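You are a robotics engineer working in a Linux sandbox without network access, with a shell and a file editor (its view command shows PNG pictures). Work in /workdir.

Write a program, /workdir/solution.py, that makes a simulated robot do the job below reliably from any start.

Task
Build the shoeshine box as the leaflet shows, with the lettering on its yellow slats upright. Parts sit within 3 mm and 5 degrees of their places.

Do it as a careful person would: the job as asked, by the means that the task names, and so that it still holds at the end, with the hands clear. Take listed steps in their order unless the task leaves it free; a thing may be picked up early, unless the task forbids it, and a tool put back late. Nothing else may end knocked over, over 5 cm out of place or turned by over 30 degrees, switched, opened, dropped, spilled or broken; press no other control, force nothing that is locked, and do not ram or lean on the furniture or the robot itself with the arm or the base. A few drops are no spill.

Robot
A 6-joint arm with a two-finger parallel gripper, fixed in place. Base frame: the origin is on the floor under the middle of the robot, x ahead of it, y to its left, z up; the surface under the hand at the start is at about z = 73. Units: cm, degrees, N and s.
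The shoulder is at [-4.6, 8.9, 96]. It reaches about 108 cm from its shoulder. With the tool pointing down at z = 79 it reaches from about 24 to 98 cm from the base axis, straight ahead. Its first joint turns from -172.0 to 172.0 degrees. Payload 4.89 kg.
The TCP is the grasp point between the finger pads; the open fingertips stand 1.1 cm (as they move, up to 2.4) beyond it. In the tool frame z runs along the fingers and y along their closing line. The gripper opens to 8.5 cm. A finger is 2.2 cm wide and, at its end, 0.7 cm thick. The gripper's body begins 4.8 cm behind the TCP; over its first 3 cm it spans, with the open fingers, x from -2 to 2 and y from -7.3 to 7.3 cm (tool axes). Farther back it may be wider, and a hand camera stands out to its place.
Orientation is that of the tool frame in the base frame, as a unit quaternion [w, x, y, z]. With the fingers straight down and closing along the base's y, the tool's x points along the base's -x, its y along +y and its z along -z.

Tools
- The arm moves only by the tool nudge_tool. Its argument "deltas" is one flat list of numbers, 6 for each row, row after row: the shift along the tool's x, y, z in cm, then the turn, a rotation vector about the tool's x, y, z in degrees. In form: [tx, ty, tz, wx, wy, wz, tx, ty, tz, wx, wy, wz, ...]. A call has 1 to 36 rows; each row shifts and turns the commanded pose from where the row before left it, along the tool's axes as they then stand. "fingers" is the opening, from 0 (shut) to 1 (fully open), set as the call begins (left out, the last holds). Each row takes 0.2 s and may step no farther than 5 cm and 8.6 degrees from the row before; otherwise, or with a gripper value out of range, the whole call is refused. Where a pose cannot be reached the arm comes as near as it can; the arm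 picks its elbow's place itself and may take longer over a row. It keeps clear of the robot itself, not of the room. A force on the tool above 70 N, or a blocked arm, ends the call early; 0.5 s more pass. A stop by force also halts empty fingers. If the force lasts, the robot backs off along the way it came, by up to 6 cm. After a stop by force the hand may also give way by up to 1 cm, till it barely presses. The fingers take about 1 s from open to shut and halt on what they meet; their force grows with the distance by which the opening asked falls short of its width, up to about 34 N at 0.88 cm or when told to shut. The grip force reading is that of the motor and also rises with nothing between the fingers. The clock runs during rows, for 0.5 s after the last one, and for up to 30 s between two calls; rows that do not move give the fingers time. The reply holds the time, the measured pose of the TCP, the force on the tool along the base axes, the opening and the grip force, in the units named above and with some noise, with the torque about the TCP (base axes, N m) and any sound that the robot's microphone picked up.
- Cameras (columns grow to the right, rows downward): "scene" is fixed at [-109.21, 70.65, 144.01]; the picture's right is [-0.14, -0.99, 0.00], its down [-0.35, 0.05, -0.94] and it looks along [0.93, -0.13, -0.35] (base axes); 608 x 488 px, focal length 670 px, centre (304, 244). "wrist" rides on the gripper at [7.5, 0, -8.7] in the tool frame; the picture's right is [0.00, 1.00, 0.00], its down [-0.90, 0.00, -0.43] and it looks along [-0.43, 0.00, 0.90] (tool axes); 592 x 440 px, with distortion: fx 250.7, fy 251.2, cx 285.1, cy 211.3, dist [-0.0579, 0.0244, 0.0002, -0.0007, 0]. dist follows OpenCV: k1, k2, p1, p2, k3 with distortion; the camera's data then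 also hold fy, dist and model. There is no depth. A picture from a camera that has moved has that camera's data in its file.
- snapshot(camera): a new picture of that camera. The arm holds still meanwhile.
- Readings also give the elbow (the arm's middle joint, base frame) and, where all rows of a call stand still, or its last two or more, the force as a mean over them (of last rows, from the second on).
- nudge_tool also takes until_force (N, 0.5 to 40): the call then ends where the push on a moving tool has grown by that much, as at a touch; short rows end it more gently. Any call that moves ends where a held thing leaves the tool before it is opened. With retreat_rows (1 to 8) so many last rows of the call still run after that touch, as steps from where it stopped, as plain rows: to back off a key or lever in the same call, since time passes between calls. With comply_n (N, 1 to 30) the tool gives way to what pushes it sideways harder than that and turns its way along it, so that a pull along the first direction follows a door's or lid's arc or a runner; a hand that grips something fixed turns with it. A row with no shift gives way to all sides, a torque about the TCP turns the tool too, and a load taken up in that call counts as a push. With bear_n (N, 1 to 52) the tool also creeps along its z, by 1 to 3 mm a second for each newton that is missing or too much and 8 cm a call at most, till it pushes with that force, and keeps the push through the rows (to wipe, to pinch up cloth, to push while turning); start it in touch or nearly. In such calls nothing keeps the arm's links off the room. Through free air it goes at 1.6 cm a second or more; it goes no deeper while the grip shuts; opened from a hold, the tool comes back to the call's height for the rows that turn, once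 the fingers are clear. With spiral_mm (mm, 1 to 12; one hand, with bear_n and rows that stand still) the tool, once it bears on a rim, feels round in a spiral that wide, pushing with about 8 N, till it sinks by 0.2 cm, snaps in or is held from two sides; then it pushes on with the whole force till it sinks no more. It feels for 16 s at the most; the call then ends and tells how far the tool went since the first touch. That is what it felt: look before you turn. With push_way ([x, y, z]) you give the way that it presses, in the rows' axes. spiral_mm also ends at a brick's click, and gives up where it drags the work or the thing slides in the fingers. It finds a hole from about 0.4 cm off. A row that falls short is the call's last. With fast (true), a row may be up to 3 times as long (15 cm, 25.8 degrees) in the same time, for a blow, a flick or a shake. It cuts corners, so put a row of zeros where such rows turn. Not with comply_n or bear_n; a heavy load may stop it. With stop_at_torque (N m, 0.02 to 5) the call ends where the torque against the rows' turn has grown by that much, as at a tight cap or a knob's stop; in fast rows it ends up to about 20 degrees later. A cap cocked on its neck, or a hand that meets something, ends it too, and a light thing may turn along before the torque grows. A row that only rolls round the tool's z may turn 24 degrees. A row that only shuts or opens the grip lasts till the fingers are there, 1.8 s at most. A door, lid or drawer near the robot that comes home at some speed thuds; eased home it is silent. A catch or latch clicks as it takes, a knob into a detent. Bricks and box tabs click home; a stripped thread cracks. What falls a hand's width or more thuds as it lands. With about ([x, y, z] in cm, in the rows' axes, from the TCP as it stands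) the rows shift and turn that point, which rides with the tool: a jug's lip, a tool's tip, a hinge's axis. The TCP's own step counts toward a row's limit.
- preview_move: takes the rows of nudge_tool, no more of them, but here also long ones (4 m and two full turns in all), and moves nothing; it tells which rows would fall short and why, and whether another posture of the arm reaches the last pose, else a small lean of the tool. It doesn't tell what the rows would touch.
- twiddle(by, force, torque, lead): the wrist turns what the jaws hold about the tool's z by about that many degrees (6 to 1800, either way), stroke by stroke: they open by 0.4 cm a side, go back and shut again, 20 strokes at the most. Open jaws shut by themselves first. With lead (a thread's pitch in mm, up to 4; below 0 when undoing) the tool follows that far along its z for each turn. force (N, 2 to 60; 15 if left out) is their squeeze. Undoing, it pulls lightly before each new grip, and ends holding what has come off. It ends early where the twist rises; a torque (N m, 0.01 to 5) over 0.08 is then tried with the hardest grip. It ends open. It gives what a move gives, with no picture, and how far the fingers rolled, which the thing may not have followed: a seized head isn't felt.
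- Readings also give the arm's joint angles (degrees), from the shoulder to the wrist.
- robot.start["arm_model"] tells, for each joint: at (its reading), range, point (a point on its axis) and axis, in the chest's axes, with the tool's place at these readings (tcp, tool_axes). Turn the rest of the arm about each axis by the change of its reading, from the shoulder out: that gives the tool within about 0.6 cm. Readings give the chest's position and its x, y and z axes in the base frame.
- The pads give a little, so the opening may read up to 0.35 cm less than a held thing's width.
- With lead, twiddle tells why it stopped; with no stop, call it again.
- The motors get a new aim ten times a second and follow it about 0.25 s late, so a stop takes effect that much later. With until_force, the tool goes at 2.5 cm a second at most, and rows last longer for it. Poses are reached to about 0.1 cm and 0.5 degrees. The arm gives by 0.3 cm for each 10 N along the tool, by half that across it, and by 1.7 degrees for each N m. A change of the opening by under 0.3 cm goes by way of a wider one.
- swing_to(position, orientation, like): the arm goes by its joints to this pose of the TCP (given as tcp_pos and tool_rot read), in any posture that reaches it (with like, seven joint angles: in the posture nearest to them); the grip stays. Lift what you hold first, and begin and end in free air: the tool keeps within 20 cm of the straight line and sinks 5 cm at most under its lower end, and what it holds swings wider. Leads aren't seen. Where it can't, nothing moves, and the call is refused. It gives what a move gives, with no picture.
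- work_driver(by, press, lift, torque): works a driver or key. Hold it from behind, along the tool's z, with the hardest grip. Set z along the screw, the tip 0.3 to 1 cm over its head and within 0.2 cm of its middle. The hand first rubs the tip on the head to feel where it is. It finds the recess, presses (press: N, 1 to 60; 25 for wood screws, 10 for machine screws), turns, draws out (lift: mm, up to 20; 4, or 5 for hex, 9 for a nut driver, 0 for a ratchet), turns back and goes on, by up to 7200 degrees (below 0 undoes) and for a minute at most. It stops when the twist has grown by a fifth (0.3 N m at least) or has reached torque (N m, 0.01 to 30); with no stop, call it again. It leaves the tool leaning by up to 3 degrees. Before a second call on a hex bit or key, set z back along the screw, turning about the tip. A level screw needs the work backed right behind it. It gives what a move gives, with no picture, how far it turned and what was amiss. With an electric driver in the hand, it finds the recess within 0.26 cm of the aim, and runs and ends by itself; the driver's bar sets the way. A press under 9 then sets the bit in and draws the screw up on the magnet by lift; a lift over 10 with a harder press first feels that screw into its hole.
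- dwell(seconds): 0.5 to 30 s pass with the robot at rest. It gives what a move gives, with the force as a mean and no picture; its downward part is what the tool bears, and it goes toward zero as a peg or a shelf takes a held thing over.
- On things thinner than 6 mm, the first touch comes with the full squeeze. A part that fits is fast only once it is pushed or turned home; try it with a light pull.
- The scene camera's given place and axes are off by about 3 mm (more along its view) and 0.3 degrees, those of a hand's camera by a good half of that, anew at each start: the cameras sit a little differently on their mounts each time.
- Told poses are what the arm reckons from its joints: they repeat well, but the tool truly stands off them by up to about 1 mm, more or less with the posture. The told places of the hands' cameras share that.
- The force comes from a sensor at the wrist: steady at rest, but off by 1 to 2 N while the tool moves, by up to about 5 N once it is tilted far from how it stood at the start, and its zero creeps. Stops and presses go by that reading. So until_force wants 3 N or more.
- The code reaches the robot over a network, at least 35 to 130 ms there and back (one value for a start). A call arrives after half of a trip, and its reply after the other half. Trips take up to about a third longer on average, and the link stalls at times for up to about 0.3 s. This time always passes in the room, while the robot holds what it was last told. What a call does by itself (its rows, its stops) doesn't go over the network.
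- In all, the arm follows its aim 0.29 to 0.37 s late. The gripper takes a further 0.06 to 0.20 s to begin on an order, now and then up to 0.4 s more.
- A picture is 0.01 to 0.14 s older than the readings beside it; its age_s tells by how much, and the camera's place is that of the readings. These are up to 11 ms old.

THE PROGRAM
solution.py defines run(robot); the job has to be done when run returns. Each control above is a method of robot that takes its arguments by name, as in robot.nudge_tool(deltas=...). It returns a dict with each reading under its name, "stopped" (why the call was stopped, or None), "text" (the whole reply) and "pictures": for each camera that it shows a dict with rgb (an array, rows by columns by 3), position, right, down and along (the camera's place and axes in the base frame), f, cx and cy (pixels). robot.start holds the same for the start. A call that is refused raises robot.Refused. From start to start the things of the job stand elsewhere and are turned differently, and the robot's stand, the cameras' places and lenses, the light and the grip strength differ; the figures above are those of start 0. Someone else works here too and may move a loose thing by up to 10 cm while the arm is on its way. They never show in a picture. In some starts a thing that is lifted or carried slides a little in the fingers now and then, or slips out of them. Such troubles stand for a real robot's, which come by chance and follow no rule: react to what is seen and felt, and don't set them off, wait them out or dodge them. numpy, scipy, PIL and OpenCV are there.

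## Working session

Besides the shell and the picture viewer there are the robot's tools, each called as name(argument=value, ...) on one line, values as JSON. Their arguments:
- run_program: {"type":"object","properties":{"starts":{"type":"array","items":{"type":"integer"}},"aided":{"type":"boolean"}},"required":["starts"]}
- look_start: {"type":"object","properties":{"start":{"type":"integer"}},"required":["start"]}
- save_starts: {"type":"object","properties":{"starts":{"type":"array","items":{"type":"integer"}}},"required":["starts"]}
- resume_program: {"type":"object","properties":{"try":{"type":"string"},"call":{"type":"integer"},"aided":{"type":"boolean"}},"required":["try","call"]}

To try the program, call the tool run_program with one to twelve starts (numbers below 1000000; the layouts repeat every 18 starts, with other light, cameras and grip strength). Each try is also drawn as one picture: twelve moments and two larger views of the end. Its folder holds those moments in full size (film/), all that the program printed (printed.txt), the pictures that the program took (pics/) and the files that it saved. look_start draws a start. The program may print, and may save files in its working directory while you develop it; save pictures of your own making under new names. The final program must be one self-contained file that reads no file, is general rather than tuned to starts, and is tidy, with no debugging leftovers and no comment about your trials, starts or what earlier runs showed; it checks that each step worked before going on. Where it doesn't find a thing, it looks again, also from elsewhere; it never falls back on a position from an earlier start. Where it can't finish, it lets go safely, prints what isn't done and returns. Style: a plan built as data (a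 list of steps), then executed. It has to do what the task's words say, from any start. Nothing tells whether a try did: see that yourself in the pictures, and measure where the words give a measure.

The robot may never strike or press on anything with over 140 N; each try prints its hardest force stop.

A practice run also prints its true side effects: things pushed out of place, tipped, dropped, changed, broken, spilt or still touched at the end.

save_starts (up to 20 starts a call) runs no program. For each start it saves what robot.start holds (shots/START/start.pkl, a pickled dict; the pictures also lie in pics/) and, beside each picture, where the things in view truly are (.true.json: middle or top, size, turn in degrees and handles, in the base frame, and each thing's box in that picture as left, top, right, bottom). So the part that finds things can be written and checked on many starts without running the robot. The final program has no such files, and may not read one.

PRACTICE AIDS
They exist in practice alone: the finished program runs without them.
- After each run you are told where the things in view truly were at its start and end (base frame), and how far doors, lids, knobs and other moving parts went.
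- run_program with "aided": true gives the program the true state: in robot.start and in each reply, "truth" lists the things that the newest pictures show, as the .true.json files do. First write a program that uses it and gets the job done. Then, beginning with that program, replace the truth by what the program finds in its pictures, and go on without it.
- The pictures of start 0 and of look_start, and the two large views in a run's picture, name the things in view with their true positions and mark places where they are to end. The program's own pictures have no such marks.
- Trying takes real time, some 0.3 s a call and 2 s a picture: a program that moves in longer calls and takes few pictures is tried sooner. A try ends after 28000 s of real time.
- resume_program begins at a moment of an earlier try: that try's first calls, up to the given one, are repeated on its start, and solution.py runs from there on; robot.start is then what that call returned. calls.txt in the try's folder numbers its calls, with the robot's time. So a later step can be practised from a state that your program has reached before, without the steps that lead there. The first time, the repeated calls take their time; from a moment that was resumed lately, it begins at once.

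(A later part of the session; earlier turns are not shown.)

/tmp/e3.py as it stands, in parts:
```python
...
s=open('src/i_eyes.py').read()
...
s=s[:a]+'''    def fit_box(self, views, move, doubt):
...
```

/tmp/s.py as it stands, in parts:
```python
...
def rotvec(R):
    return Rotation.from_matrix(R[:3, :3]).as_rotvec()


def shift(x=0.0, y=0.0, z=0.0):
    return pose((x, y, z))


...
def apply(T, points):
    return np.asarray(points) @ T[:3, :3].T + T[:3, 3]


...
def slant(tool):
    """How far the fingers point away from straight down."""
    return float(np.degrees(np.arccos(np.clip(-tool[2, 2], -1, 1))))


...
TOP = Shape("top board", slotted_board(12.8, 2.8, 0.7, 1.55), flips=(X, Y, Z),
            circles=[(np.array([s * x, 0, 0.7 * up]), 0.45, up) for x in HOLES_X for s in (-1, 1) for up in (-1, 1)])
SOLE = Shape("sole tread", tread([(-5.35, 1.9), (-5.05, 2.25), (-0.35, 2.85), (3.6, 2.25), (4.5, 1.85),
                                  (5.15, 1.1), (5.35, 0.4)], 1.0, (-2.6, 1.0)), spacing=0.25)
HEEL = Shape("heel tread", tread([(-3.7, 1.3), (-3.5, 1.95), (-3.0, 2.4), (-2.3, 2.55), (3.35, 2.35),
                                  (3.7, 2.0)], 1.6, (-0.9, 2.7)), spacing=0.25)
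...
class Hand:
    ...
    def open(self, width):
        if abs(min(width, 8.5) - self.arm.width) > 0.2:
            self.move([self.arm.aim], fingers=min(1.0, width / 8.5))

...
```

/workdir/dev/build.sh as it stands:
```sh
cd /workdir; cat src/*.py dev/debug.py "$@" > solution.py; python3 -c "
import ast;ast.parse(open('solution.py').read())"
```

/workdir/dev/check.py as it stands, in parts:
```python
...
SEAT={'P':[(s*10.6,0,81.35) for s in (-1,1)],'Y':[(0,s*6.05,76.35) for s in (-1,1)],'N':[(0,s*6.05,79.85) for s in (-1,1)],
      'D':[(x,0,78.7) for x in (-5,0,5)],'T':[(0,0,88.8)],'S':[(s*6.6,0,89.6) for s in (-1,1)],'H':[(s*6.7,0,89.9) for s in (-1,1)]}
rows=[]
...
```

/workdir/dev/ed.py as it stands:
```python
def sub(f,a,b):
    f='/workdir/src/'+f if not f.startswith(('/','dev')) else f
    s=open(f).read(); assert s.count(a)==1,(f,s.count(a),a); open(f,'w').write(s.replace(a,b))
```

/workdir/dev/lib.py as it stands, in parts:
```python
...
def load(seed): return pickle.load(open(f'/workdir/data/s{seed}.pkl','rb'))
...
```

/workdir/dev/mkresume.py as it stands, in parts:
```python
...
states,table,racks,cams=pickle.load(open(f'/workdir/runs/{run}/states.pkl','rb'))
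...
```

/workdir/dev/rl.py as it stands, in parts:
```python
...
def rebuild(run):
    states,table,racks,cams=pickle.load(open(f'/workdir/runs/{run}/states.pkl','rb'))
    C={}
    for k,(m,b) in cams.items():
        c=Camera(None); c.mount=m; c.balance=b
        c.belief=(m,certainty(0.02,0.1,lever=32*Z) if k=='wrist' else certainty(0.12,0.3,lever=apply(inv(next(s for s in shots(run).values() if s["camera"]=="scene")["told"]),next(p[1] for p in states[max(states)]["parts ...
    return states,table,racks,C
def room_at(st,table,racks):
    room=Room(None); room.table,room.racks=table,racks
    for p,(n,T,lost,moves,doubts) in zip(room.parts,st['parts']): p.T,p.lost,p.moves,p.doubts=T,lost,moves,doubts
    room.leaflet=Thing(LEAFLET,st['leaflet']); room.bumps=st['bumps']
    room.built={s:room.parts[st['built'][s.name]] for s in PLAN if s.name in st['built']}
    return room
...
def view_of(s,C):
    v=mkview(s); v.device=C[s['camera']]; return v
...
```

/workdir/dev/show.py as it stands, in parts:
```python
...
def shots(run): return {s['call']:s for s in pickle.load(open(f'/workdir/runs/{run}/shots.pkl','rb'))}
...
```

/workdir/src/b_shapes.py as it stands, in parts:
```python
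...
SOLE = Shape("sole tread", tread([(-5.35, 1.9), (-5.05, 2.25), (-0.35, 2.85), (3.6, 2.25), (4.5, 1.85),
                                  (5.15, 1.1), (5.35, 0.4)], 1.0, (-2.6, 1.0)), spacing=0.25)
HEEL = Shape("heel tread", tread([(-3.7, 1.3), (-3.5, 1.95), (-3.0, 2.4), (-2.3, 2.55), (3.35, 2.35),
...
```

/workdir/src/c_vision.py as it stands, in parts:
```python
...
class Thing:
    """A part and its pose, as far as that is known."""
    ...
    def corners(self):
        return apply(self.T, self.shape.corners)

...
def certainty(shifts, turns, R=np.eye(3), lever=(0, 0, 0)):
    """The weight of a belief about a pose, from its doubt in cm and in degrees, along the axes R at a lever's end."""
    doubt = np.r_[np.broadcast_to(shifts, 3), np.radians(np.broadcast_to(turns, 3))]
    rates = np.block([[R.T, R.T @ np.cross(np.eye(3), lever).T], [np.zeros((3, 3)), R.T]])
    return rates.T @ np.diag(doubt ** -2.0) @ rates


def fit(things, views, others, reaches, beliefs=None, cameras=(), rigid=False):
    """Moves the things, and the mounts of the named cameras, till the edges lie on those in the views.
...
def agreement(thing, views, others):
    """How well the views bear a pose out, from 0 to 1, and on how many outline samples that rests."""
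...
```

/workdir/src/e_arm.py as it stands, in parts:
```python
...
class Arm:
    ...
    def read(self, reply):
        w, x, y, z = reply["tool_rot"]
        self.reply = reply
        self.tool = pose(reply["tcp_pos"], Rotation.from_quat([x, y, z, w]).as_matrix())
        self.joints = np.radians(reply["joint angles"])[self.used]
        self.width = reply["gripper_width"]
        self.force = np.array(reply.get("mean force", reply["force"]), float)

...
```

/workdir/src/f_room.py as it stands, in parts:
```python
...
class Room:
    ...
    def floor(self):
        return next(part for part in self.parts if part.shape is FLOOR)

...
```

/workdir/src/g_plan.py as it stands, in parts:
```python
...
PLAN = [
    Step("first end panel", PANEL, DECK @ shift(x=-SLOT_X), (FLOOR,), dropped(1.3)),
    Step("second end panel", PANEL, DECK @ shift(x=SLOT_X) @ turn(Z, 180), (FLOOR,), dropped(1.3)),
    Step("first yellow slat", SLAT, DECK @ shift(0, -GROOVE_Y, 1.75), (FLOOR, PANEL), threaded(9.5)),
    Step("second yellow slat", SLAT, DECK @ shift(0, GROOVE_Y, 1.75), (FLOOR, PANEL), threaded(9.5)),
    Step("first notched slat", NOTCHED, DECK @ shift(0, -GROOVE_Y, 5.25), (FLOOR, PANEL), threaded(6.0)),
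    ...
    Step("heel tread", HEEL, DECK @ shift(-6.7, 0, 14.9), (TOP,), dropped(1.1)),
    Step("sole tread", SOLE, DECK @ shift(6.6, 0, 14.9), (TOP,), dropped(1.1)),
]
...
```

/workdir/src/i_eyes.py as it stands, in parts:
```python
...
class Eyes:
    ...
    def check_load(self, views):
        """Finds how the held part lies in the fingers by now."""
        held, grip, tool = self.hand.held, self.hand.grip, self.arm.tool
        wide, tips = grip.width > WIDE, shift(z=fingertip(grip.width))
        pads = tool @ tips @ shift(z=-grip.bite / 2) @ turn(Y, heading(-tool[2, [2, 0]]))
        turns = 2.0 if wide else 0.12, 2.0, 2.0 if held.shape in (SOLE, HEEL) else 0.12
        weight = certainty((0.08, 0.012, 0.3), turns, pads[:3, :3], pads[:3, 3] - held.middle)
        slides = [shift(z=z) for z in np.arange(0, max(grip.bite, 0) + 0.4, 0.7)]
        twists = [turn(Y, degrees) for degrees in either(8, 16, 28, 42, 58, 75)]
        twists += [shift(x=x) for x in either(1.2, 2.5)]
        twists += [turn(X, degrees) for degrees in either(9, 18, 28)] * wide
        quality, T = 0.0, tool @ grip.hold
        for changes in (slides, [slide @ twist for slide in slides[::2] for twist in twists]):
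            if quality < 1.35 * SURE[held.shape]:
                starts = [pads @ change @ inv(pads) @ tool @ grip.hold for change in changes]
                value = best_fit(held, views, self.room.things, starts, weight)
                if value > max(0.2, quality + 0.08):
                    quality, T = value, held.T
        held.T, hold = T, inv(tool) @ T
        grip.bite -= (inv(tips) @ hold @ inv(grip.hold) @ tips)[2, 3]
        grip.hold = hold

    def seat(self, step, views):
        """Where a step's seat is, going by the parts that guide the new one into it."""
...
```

```bash
cd /workdir && cat > dev/g6.py <<'EOF'
import sys; sys.argv=['x','lib']
exec(open('/workdir/dev/rl.py').read())
import glob,collections
D=collections.defaultdict(list)
for f in sorted(glob.glob('/workdir/runs/02[013]_*/states.pkl')):
    run=f.split('/')[3]; S=shots(run); states,table,racks,cams=pickle.load(open(f,'rb')); calls=sorted(c for c in states if S[c]['camera']=='wrist')
    for a,b,c in zip(calls,calls[1:],calls[2:]):
        st=states[a]
        if st['held'] and not states[b]['held'] and len(states[c]['built'])==len(st['built'])+1:
            name=[n for n in states[c]['built'] if n not in st['built']][0]; step=next(s for s in PLAN if s.name==name)
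            room=room_at(st,table,racks); tool=S[a]['tool']; T=tool@st['held'][1]['hold']; seat=room.floor.T@step.seat
            foot=[0,0,step.shape.corners[:,2].min()]
            d=apply(T,foot)-apply(seat,foot)
            D[step.shape.name].append((run[-3:],*(d@seat[:3,:3]),*(d@tool[:3,:3])[:2],tool[:3,0]@seat[:3,0],tool[:3,0]@seat[:3,1],st['held'][1]['width'],slant(tool)))
for k,v in D.items():
    A=np.array([r[1:] for r in v]); print(k,len(v),'seat frame',A[:,:3].mean(0).round(2),A[:,:3].std(0).round(2),'tool frame',A[:,3:5].mean(0).round(2),A[:,3:5].std(0).round(2))
    if 'tread' in k:
        for r in sorted(v,key=lambda r:(round(r[6]),round(r[7]))): print('   ',r[0],np.round(r[1:],2))
EOF
python dev/g6.py
```

```text
end panel 72 seat frame [-0.    0.   -0.07] [0.05 0.06 0.08] tool frame [-0.  0.] [0.06 0.05]
yellow slat 71 seat frame [ 0.04 -0.02  0.01] [0.07 0.04 0.06] tool frame [0.03 0.02] [0.08 0.04]
notched slat 71 seat frame [ 0.06 -0.03  0.01] [0.06 0.05 0.07] tool frame [0.03 0.02] [0.08 0.05]
divider 102 seat frame [ 0.03 -0.04  0.01] [0.08 0.07 0.06] tool frame [ 0.02 -0.03] [0.08 0.07]
top board 34 seat frame [-0.01 -0.01 -0.  ] [0.04 0.05 0.07] tool frame [0.01 0.  ] [0.04 0.05]
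heel tread 34 seat frame [ 0.02 -0.02  0.07] [0.06 0.04 0.11] tool frame [ 0.02 -0.01] [0.06 0.06]
    t66 [ 0.1  -0.04  0.02 -0.1  -0.04 -0.98 -0.    5.16 12.56]
    t68 [ 0.03 -0.05  0.2  -0.04 -0.06 -1.   -0.01  5.08  2.79]
    t86 [ 0.   -0.02  0.14 -0.01 -0.02 -1.    0.02  5.08  2.26]
    t94 [ 0.02 -0.02  0.18 -0.03 -0.01 -1.   -0.01  5.08  4.07]
    t67 [-0.1  -0.04  0.08  0.04  0.1  -0.   -1.    7.4   3.  ]
    t71 [ 0.1   0.09  0.04 -0.08 -0.1  -0.   -1.    7.39  3.66]
    t72 [-0.02 -0.06  0.05  0.06  0.02 -0.01 -1.    7.44  1.75]
    t77 [ 0.06 -0.01  0.    0.01 -0.06 -0.01 -0.91  7.45 24.51]
    t81 [ 0.06 -0.06  0.15  0.13 -0.06 -0.   -0.82  7.38 35.3 ]
    t83 [ 0.04  0.07  0.01 -0.07 -0.04  0.02 -1.    7.41  1.31]
    t84 [ 0.02  0.03  0.13  0.08 -0.02  0.   -0.7   7.39 45.75]
    t85 [-0.12 -0.04 -0.06  0.04  0.12 -0.01 -1.    7.4   2.28]
    t89 [ 0.13  0.    0.05  0.   -0.13  0.01 -1.    7.39  3.54]
    t90 [-0.03 -0.04  0.03  0.04  0.03  0.   -1.    7.39  1.49]
    t92 [ 0.08 -0.   -0.03  0.   -0.08  0.01 -1.    7.39  2.77]
    100 [ 0.04 -0.05 -0.12  0.05 -0.04 -0.01 -1.    7.4   1.06]
    101 [ 0.05 -0.1  -0.02  0.1  -0.05  0.01 -1.    7.4   3.34]
    103 [ 0.01 -0.05 -0.    0.05 -0.01  0.01 -1.    7.39  1.7 ]
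    104 [ 0.07 -0.01  0.07  0.01 -0.07 -0.01 -1.    7.39  0.36]
    105 [-0.04 -0.07  0.07  0.04  0.04  0.01 -0.93  7.39 21.65]
    t95 [ 0.02 -0.01  0.04 -0.01 -0.02  0.01 -0.92  7.41 23.47]
    t99 [ 0.   -0.01  0.18  0.12 -0.   -0.01 -0.81  7.4  35.69]
    t91 [-0.07  0.08  0.04  0.06 -0.07  0.01  0.92  7.41 23.74]
    t70 [ 0.15  0.01  0.21  0.16 -0.01  1.   -0.01  5.12  3.03]
    t75 [-0.03 -0.06  0.15 -0.07  0.06  0.97  0.    5.04 14.78]
    t78 [ 0.02 -0.02  0.07  0.02  0.02  1.    0.01  5.08  1.13]
    t79 [ 0.07 -0.04 -0.05  0.07  0.04  1.    0.01  5.15  5.59]
    t87 [-0.07 -0.01  0.01 -0.07  0.01  0.98 -0.03  5.12 14.13]
    t88 [-0.05 -0.06 -0.03 -0.05  0.06  1.    0.    5.08  1.9 ]
    t93 [ 0.08 -0.06  0.07  0.04  0.06  0.89 -0.    5.04 26.6 ]
    102 [ 0.1   0.06 -0.01  0.1  -0.05  0.98  0.04  4.99 10.18]
    t96 [ 0.   -0.04  0.11  0.    0.05  1.   -0.    5.07  0.92]
    t97 [ 0.05 -0.03  0.23  0.05  0.01  1.   -0.01  5.13  3.26]
    t98 [ 0.04 -0.05  0.49  0.02 -0.01  1.    0.02  5.19  6.8 ]
sole tread 33 seat frame [ 0.08 -0.02  0.07] [0.07 0.04 0.07] tool frame [0.05 0.02] [0.09 0.04]
    t68 [ 0.03 -0.03  0.02 -0.03 -0.03 -1.   -0.    5.72  0.81]
    t71 [ 0.05 -0.04  0.07 -0.05 -0.04 -1.    0.    5.78  7.14]
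    t77 [ 0.05  0.06 -0.05 -0.04  0.06 -0.99 -0.01  5.72  5.96]
    t83 [ 0.05  0.03  0.01 -0.05  0.03 -1.   -0.    5.73  0.16]
    t86 [ 0.06  0.03 -0.05 -0.06  0.03 -1.    0.01  5.72  0.51]
    t89 [-0.02 -0.06  0.1   0.02 -0.07 -1.    0.02  5.6   9.6 ]
    101 [-0.   -0.06  0.05  0.   -0.06 -1.   -0.    5.72  1.03]
    104 [ 0.13 -0.08 -0.   -0.13 -0.08 -1.   -0.01  5.72  1.6 ]
    t94 [ 0.04  0.03  0.31 -0.03 -0.01 -1.   -0.01  5.76  7.04]
    t66 [ 0.08 -0.04  0.01  0.08  0.04  1.    0.    5.72  1.51]
    t67 [ 0.09 -0.05  0.12  0.1   0.05  1.    0.    5.72  1.63]
    t70 [ 0.12 -0.02  0.1   0.12  0.02  1.    0.02  5.72  1.62]
    t72 [ 0.03 -0.03  0.11  0.04  0.03  1.   -0.    5.74  2.19]
    t75 [-0.03  0.07  0.1  -0.03 -0.07  1.    0.01  5.71  0.69]
    t78 [ 0.1  -0.01  0.02  0.1   0.02  1.    0.01  5.72  0.77]
    t79 [ 0.24 -0.07  0.06  0.24  0.07  1.   -0.01  5.73  1.4 ]
    t81 [ 0.06 -0.11 -0.    0.06  0.11  1.    0.01  5.71  1.56]
    t84 [ 0.1  -0.01  0.06  0.1   0.    1.    0.01  5.57  4.57]
    t85 [ 0.12 -0.07 -0.02  0.12  0.07  1.    0.01  5.71  2.66]
    t87 [-0.03 -0.05  0.06 -0.03  0.06  1.   -0.    5.72  1.85]
    t88 [ 0.01 -0.03  0.07  0.01  0.03  1.   -0.01  5.72  1.31]
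    t90 [ 0.03 -0.03  0.06  0.03  0.03  1.   -0.02  5.71  1.08]
    t92 [ 0.14 -0.02  0.16  0.14  0.02  1.   -0.    5.71  1.88]
    t93 [ 0.12 -0.07  0.03  0.13  0.07  1.   -0.02  5.71  4.07]
    100 [ 0.09 -0.01  0.03  0.09  0.01  1.    0.    5.71  3.03]
    102 [ 0.12 -0.03 -0.02  0.12  0.03  1.    0.01  5.71  2.07]
    103 [ 0.04 -0.02  0.03  0.04  0.02  1.   -0.01  5.71  0.41]
    105 [ 0.17  0.02  0.2   0.17 -0.    1.    0.02  5.71  4.09]
    t95 [ 0.07 -0.03  0.09  0.07  0.02  1.   -0.01  5.72  0.57]
    t96 [ 0.01  0.03  0.08  0.01 -0.02  1.    0.01  5.74  1.79]
    t97 [ 0.09 -0.02  0.09  0.09  0.02  1.   -0.01  5.71  2.72]
    t98 [ 0.08 -0.02  0.12  0.09  0.03  1.    0.    5.73  1.84]
    t99 [ 0.24 -0.03  0.15  0.25  0.04  1.   -0.02  5.75  5.88]
```

```bash
cd /workdir && python - <<'EOF'
import numpy as np
r=[]
for line in open('dev/end023.txt'):
    P={i.split()[0]:np.array(i.split()[1:3],float) for i in line.split('|')[1].split(';')}
    r.append([np.linalg.norm(P['S']-P['T']),np.linalg.norm(P['H']-P['T'])])
print(np.round(r,2).T,np.mean(r,0))
EOF
grep -h "sits sole" runs/02[013]_*/log.txt | head -0; cat > dev/g7.py <<'EOF'
import sys; sys.argv=['x','lib']
exec(open('/workdir/dev/rl.py').read())
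import glob
out={SOLE:[],HEEL:[]}; ims=[]
for f in sorted(glob.glob('/workdir/runs/023_*/states.pkl')):
    run=f.split('/')[3]; S=shots(run); states,table,racks,C=rebuild(run); calls=[c for c in sorted(S) if S[c]['camera']=='wrist'][-4:]
    room=room_at(states[calls[0]],table,racks); views=[view_of(S[c],C) for c in calls]
    top=Thing(TOP,room.built[PLAN[9]].T); others=[t for t in room.things if t.shape is not TOP]
    fit([top],views,others,(3,2,1.5,1.5),{top:(top.T,certainty(0.2,1.0))})
    for step in PLAN[10:]:
        t=Thing(step.shape,room.built[step].T); fit([t],views,[o for o in room.things if o.shape is not step.shape],(3,2,1.5,1.5),{t:(t.T,certainty(0.2,1.0))})
        want=top.T@inv(PLAN[9].seat)@step.seat; d=inv(want)@t.T; out[step.shape].append([*d[:3,3],*np.degrees(rotvec(d))])
for k,v in out.items(): print(k.name,np.mean(v,0).round(2),np.std(v,0).round(2))
EOF
python dev/g7.py
```

```text
[[6.68 6.58 6.6  6.69 6.62 6.63 6.59 6.66 6.6  6.62 6.71 6.64]
 [6.68 6.74 6.74 6.69 6.7  6.72 6.67 6.63 6.74 6.66 6.66 6.64]] [6.63571225 6.69074418]
sole tread [ 0.03 -0.01  0.01  0.12 -0.18 -0.08] [0.04 0.03 0.02 0.31 0.11 0.29]
heel tread [ 0.05 -0.02  0.03  0.07 -0.35  0.33] [0.06 0.03 0.02 0.65 0.59 0.35]
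```

```bash
cd /workdir && python - <<'EOF'
exec(open('dev/ed.py').read())
sub('b_shapes.py',"1.0, (-2.6, 1.0))","1.0, (-2.67, 0.93))")
sub('g_plan.py',"shift(6.6, 0, 14.9)","shift(6.67, 0, 14.9)")
sub('i_eyes.py','''        """Finds how the held part lies in the fingers by now."""
        held, grip, tool = self.hand.held, self.hand.grip, self.arm.tool
''','''        """Finds how the held part lies in the fingers by now, if the views show enough of it."""
        held, grip, tool = self.hand.held, self.hand.grip, self.arm.tool
        if agreement(held, views, self.room.things)[1] < 25:
            return
''')
EOF
sed -i "s/(s\*6.6,0,89.6)/(s*6.65,0,89.6)/" dev/check.py; cat dev/mkresume.py; cat dev/drop.py; grep -n "" runs/021_start91/log.txt | grep -v "confirm\|load" | tail -32 | cut -c1-170
```

```text
# mkresume.py RUN CALL -> dev/resume.py: a harness that starts from the believed state of the first picture at/after CALL
import sys,pickle,base64,zlib
run,call=sys.argv[1],int(sys.argv[2])
states,table,racks,cams=pickle.load(open(f'/workdir/runs/{run}/states.pkl','rb'))
st=states[min(k for k in states if k>=call)]
start=pickle.load(open(f'/workdir/shots/{int(run.split("start")[1])%18}/start.pkl','rb'))
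start={k:v for k,v in start.items() if k not in('pictures','truth')}
import json,numpy as np
blob=base64.b64encode(zlib.compress(json.dumps((st,np.uint8(table),np.uint8(racks),cams,start),default=lambda a:a.tolist()).encode())).decode()
open('/workdir/dev/resume.py','w').write('''

import base64, zlib, types, json
_st, _table, _racks, _cams, _start = json.loads(zlib.decompress(base64.b64decode("%s")))
_arm_init = Arm.__init__


def _init(self, robot):
    _arm_init(self, types.SimpleNamespace(start=_start))
    self.robot = robot
    self.read(robot.start if "tcp_pos" in robot.start else robot.dwell(seconds=0.5))
    self.aim = self.tool.copy()


def _survey(self):
    room = self.room
    for p, (n, T, lost, moves, doubts) in zip(room.parts, _st["parts"]):
        p.T, p.lost, p.moves, p.doubts = np.array(T), lost, moves, doubts
    room.leaflet = Thing(LEAFLET, np.array(_st["leaflet"]))
    room.built = {s: room.parts[_st["built"][s.name]] for s in PLAN if s.name in _st["built"]}
    room.map_table([])
    room.table, room.racks = np.array(_table, bool), np.array(_racks, bool)
    room.indoors |= ndimage.distance_transform_edt(~room.table) * CELL < 15
    for k, (m, b) in _cams.items():
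        c = self.cameras[k]
        c.mount, c.balance = np.array(m), np.array(b)
        c.belief = c.mount, certainty(0.02, 0.1, lever=32 * Z) if k == "wrist" else certainty(0.12, 0.3, lever=[0, 0, 160])


Arm.__init__, Eyes.survey = _init, _survey
'''%blob)


# practice harness: lets chosen parts fall once while they are carried
_DROPS, _LAST = (6, 8), 9
_dropped, _insert = set(), Workshop.insert


def _dropping(self, step):
    room, hand, arm, part = self.room, self.hand, self.arm, self.hand.held
    _state["talk"] = False
    if step in _dropped or PLAN.index(step) not in _DROPS:
        return _insert(self, step)
    _dropped.add(step)
    rng = np.random.default_rng(int(abs(room.floor.T[0, 3]) * 1e4) + PLAN.index(step))
    flip = next(flip for flip in part.shape.flips if can_seat(room, step, part, hand.grip.hold @ flip, hand.grip.width - 0.2, 0.55))
    goal = raised(room.floor.T @ step.seat @ step.way[0], HOVER) @ inv(hand.grip.hold @ flip)
    across, down = room.route(arm.aim, goal, (arm.width, arm.width), part, hand.grip.hold)
    path = across + down
    hand.move(path[:max(1, int(rng.uniform(0.0, 0.9) * len(path)))])
    trace("DROP", part.shape.name, part.middle.round(1))
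    arm.follow([arm.aim], fingers=min(1, (arm.width + 0.5) / 8.5))
    arm.follow([arm.aim], fingers=0.0)
    hand.move([arm.aim] * 3)


Workshop.insert = _dropping
del PLAN[_LAST:]
143:[550]   set_down
145:[557] STOP  stopped in row 11: the force on the tool changed b [42.96, 62.37, 79.76] [0.6, 0.5, 1.4]
147:[571]   found sole tread [35.8 65.9 75. ] 165 up [ 0.14  0.07 -0.99] 0.74
148:[571] sole tread JOB drag sole tread [35.8 65.9 75. ] tilt 9 [ 3.83 -3.21  0.  ] 1s
150:[576] STOP  stopped in row 9: the force on the tool changed by [35.81, 65.95, 78.67] [0.4, 0.6, 0.8]
151:[588]   found sole tread [36.  65.8 74.9] 165 up [ 0.14  0.06 -0.99] 0.73
152:[588] sole tread JOB drag sole tread [36.  65.8 74.9] tilt 9 [ 3.83 -3.21  0.  ] 1s
154:[593] STOP  stopped in row 9: the force on the tool changed by [36.03, 65.83, 78.66] [0.5, 0.3, 0.8]
155:[605]   found sole tread [36.2 65.6 74.9] 165 up [ 0.14  0.06 -0.99] 0.73
156:[605] sole tread JOB drag sole tread [36.2 65.6 74.9] tilt 8 [ 3.83 -3.21  0.  ] 0s
158:[610] STOP  stopped in row 9: the force on the tool changed by [36.16, 65.71, 78.64] [0.0, 0.2, 0.4]
159:[624]   found sole tread [36.4 65.5 74.9] 165 up [ 0.13  0.05 -0.99] 0.73
160:[624] sole tread JOB drag sole tread [36.4 65.5 74.9] tilt 8 [ 3.83 -3.21  0.  ] 1s
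162:[630] STOP  stopped in row 9: the force on the tool changed by [36.48, 65.51, 78.61] [0.3, -0.1, 0.7]
163:[642]   found sole tread [36.6 65.4 74.8] 166 up [ 0.11  0.04 -0.99] 0.72
164:[642] sole tread JOB park sole tread [36.6 65.4 74.8] tilt 7 cost 4.5 w 5.7 7.7 slant 51 0s
167:[652]   closed 5.68 [1.07 0.61 1.04] [-0.   -0.    0.01]
169:[655]   set_down
171:[665] STOP  stopped in row 11: the force on the tool changed b [36.52, 64.79, 80.61] [0.8, 0.7, -0.3]
173:[678]   found sole tread [44.3 62.2 74.2] 165 up [ 0.01 -0.03 -1.  ] 0.71
174:[678] NOTE sole tread: no part can be taken to its seat
175:[678]   let_go
176:[687]   found sole tread [44.3 62.2 74.2] 165 up [ 0.01 -0.02 -1.  ] 0.68
177:[687] NOTE sole tread: no part can be taken to its seat
178:[687]   let_go
179:[696]   found sole tread [44.3 62.2 74.2] 165 up [ 0.01 -0.03 -1.  ] 0.68
180:[696] NOTE sole tread: no part can be taken to its seat
181:[696]   let_go
182:[705]   found sole tread [44.3 62.2 74.2] 165 up [ 0.01 -0.03 -1.  ] 0.69
183:[705] NOTE sole tread: no part can be taken to its seat
184:[707] NOTE Not done: sole tread
185:[707] cpu 449 pictures 207
```

```bash
cd /workdir && grep -n "" runs/021_start91/log.txt | grep -v "confirm\|load" | sed -n '/\[49[0-9]\]/,/\[550\]/p' | cut -c1-170; python dev/mkresume.py 021_start91 514 && sh dev/build.sh dev/resume.py && python - <<'EOF'
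import pickle
s=pickle.load(open('/workdir/runs/021_start91/states.pkl','rb'))[0]
k=min(k for k in s if k>=514); print(k,[(p[0],p[2],p[3],p[1][:3,3].round(1)) for p in s[k]['parts'] if 'sole' in p[0]])
EOF
```

```text
123:[496]   closed 5.75 [ 0.46  0.21 -0.04] [-0.06  0.08 -0.03]
125:[500] STOP {'heard': 'thud'} stopped in row 12: the held thing left the tool; t [31.57, 72.88, 98.41] [-0.2, 0.9, -1.9]
126:[501] NOTE sole tread: the sole tread slipped out of the fingers
127:[501]   let_go
128:[512]   found sole tread [26.6 79.1 75.2] 99 up [ 0.04 -0.42 -0.91] 0.74
129:[512] sole tread JOB park sole tread [26.6 79.1 75.2] tilt 25 cost 1.0 w 5.7 8.0 slant 17 0s
132:[522]   closed 5.75 [1.   0.15 2.83] [ 0.03  0.05 -0.03]
134:[525]   set_down
136:[532] STOP  stopped in row 11: the force on the tool changed b [42.28, 62.69, 75.42] [0.3, 0.5, -0.3]
138:[536] sole tread JOB park sole tread [42.1 63.  74.3] tilt 0 cost 4.8 w 5.7 7.7 slant 48 0s
141:[547]   closed 5.71 [ 1.17  1.17 -1.41] [-0.    0.03  0.05]
143:[550]   set_down
515 [('sole tread', False, 0, array([26.6, 79.1, 75.3]))]
```

resume_program(try="021_start91", call=512)

```text
start 91: the program ran to its end; ended at 1191 s after 154 calls; force stops 0; side effects: none; picture: runs/024_start91/film.png
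truly, at the start (base frame, cm): floor board middle [35.4, 47.4, 73.8], turned 166.0 degrees; end panel middle [46.4, 23.9, 81.4], turned -45.0 degrees; end panel middle [51.7, 18.6, 81.4], turned -45.0 degrees; yellow slat middle [19.1, 56.2, 75.2], turned 45.0 degrees; notched slat middle [12.7, 62.5, 75.2], turned 45.0 degrees; yellow slat middle [15.9, 59.4, 75.2], turned 45.0 degrees; notched slat middle [9.5, 65.7, 75.2], turned 45.0 degrees; divider middle [58.3, 37.5, 77.6], turned -45.0 degrees; divider middle [61.7, 34.1, 77.6], turned -45.0 degrees; divider middle [65.1, 30.7, 77.6], turned -45.0 degrees; top board middle [0.5, 76.5, 74.6], turned 9.0 degrees; sole tread middle [31.4, 78.4, 74.3], turned 70.0 degrees; heel tread middle [21.7, 85.7, 74.5], turned 168.0 degrees
truly, at the end (base frame, cm): floor board middle [35.4, 47.4, 73.8], turned 166.0 degrees; end panel middle [45.7, 44.9, 81.4], turned 166.0 degrees; end panel middle [25.1, 49.9, 81.4], turned -14.0 degrees; yellow slat middle [36.9, 53.2, 76.3], turned 166.0 degrees; notched slat middle [36.9, 53.2, 79.8], turned 166.0 degrees; yellow slat middle [34.0, 41.5, 76.3], turned 166.0 degrees; notched slat middle [34.0, 41.5, 79.8], turned 166.0 degrees; divider middle [40.3, 46.2, 78.7], turned -14.0 degrees; divider middle [30.6, 48.4, 78.7], turned -14.0 degrees; divider middle [35.5, 47.3, 78.7], turned -14.0 degrees; top board middle [35.5, 47.3, 88.8], turned 166.0 degrees; sole tread middle [29.0, 48.9, 89.6], turned 166.0 degrees; heel tread middle [42.0, 45.8, 89.9], turned 166.0 degrees; leaflet middle [66.7, 60.3, 86.3], turned -57.0 degrees
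The shoeshine box is built.
```

```bash
cd /workdir && grep -v "confirm" runs/024_start91/log.txt | head -48 | cut -c1-170
```

```text
[0] sole tread JOB park sole tread [26.6 79.1 75.2] tilt 25 cost 2.6 w 5.7 8.0 slant 17 1s
[10]   closed 5.81 [0.03 0.06 2.39] [ 0.02 -0.02 -0.05]
[13]   load [(0.61, 119), (0.75, 111)] [-0.04 -0.02 -0.17] [-3.   0.2 -0.2] bite 0.93
[13]   set_down
[17]   load [(0.65, 118), (0.63, 96)] [-0.03 -0.02 -0.  ] [-2.5 -0.4  0.1] bite 0.93
[22] STOP  stopped in row 11: the force on the tool changed b [41.97, 65.65, 75.31] [0.9, 0.5, 0.7]
[26] sole tread JOB park sole tread [42.1 66.1 74.2] tilt 1 cost 3.6 w 5.7 7.7 slant 37 2s
[37]   closed 5.71 [ 0.73  0.78 -0.4 ] [-0.12 -0.03 -0.01]
[40]   load [(0.65, 117), (0.72, 105)] [-0.03  0.   -0.03] [-0.2 -0.1  0. ] bite 1.12
[40]   set_down
[44]   load [(0.62, 114), (0.7, 77)] [-0.14 -0.02 -0.  ] [-0.7 -0.5 -1.1] bite 1.13
[47] STOP  stopped in row 11: the force on the tool changed b [41.15, 63.76, 77.85] [1.1, 1.7, -0.7]
[60]   found sole tread [39.1 65.4 74.2] 135 up [ 0.02 -0.4   0.92] 0.8
[60] sole tread JOB park sole tread [39.1 65.4 74.2] tilt 23 cost 6.2 w 5.7 8.2 slant 12 1s
[70]   closed 5.68 [0.1  0.26 1.86] [-0.02  0.01 -0.03]
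[73]   load [(0.68, 124), (0.77, 30)] [0.03 0.   0.04] [ 0.2 -0.   0. ] bite 0.58
[73]   set_down
[77]   load [(0.65, 128), (0.83, 113)] [ 0.08  0.01 -0.05] [ 0.4 -0.6 -0.1] bite 0.63
[80] STOP  stopped in row 9: the force on the tool changed by [40.61, 65.39, 76.22] [0.4, 0.3, 1.1]
[94]   found sole tread [40.  66.1 74.2] 74 up [ 0.01 -0.41  0.91] 0.75
[94] sole tread JOB insert sole tread [40.  66.1 74.2] tilt 24 cost 3.0 w 5.7 7.9 slant 20 0s
[105]   closed 5.75 [-0.06  0.44 -0.64] [ 0.06  0.11 -0.03]
[108]   load [(0.63, 138), (0.86, 82)] [-0.1   0.05 -0.18] [-3.7 -0.5  0.2] bite 0.81
[113]   load [(0.49, 135), (0.74, 53)] [ 0.03  0.01 -0.02] [-0.2  1.   0.5] bite 0.82
[117] STOP  stopped in row 6: the force on the tool changed by [29.03, 49.03, 92.97] [0.5, 0.1, -0.1]
[120]   press 1.19 [-0.52 -1.7  11.06] [-0.17, 0.01, -0.05]
[123]   load [(0.55, 133), (0.84, 49)] [-0.01  0.01  0.07] [0.2 0.3 1. ] bite 0.75
[127]   load [(0.53, 135), (0.74, 52)] [ 0.07 -0.01  0.12] [ 0.3  0.4 -0.1] bite 0.63
[133]   press -0.11 [-2.16 -1.61 11.35] [0.07, -0.03, -0.04]
[136]   load [(0.56, 115), (0.75, 19)] [-0.03 -0.01 -0.06] [ 0.3 -0.2 -0.5] bite 0.68
[140]   sits sole tread True [(0.71, 193), (0.67, 145)] [-0.07  0.    0.09] [0.1 0.5 0.3]
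[140]   inspect
[151]   sits first end panel True [(0.62, 67), (0.59, 86), (0.66, 84), (0.8, 117), (0.6, 72)] [-0.03  0.02 -0.01] [-0.  0. -0.]
[151]   sits second end panel True [(0.42, 85), (0.83, 107), (0.32, 66), (0.6, 86), (0.66, 78)] [ 0.01 -0.   -0.01] [-0.1 -0.1  0. ]
[151]   sits first yellow slat True [(0.85, 48), (0.0, 0), (0.11, 33), (0.08, 26), (0.17, 3)] [-0. -0. -0.] [ 0.1 -0.   0. ]
[151]   sits second yellow slat True [(0.16, 32), (0.02, 25), (0.63, 48), (0.0, 0), (0.0, 0)] [0.01 0.04 0.  ] [-0.  0. -0.]
[151]   sits first notched slat True [(0.88, 101), (0.3, 22), (0.24, 37), (0.66, 83), (0.15, 10)] [0.01 0.01 0.01] [-0.   0.  -0.1]
[151]   sits second notched slat True [(0.22, 36), (0.73, 75), (0.87, 102), (0.33, 15), (0.0, 0)] [0.02 0.02 0.  ] [-0.  -0.  -0.1]
[151]   sits first divider True [(0.84, 59), (0.58, 36), (0.89, 62), (0.6, 47), (0.54, 26)] [0.01 0.03 0.07] [0.1 0.1 0.1]
[151]   sits second divider True [(0.84, 59), (0.57, 47), (0.64, 59), (0.6, 35), (0.36, 14)] [-0.03 -0.11  0.04] [-0.2  0.1  0. ]
[151]   sits third divider True [(0.85, 60), (0.54, 38), (0.82, 59), (0.44, 38), (0.47, 21)] [ 0.08 -0.01  0.07] [-0.4 -0.3 -0.2]
[151]   sits top board True [(0.85, 55), (0.73, 101), (0.83, 53), (0.81, 107), (0.88, 110)] [ 0.   -0.02 -0.01] [ 0.  -0.   0.1]
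[151]   sits heel tread True [(0.68, 65), (0.54, 39), (0.55, 82), (0.61, 135), (0.57, 113)] [0.11 0.   0.04] [ 0.2  0.9 -0.8]
[151]   sits sole tread True [(0.71, 73), (0.67, 154), (0.75, 83), (0.55, 33), (0.69, 91)] [ 0.06 -0.05 -0.03] [-0.2 -0.   0.2]
[154] NOTE The shoeshine box is built.
[154] cpu 15 pictures 48
```

```bash
cd /workdir && sh dev/build.sh && mkdir -p old/src_025 && cp src/*.py old/src_025/
```

```text
(no output)
```

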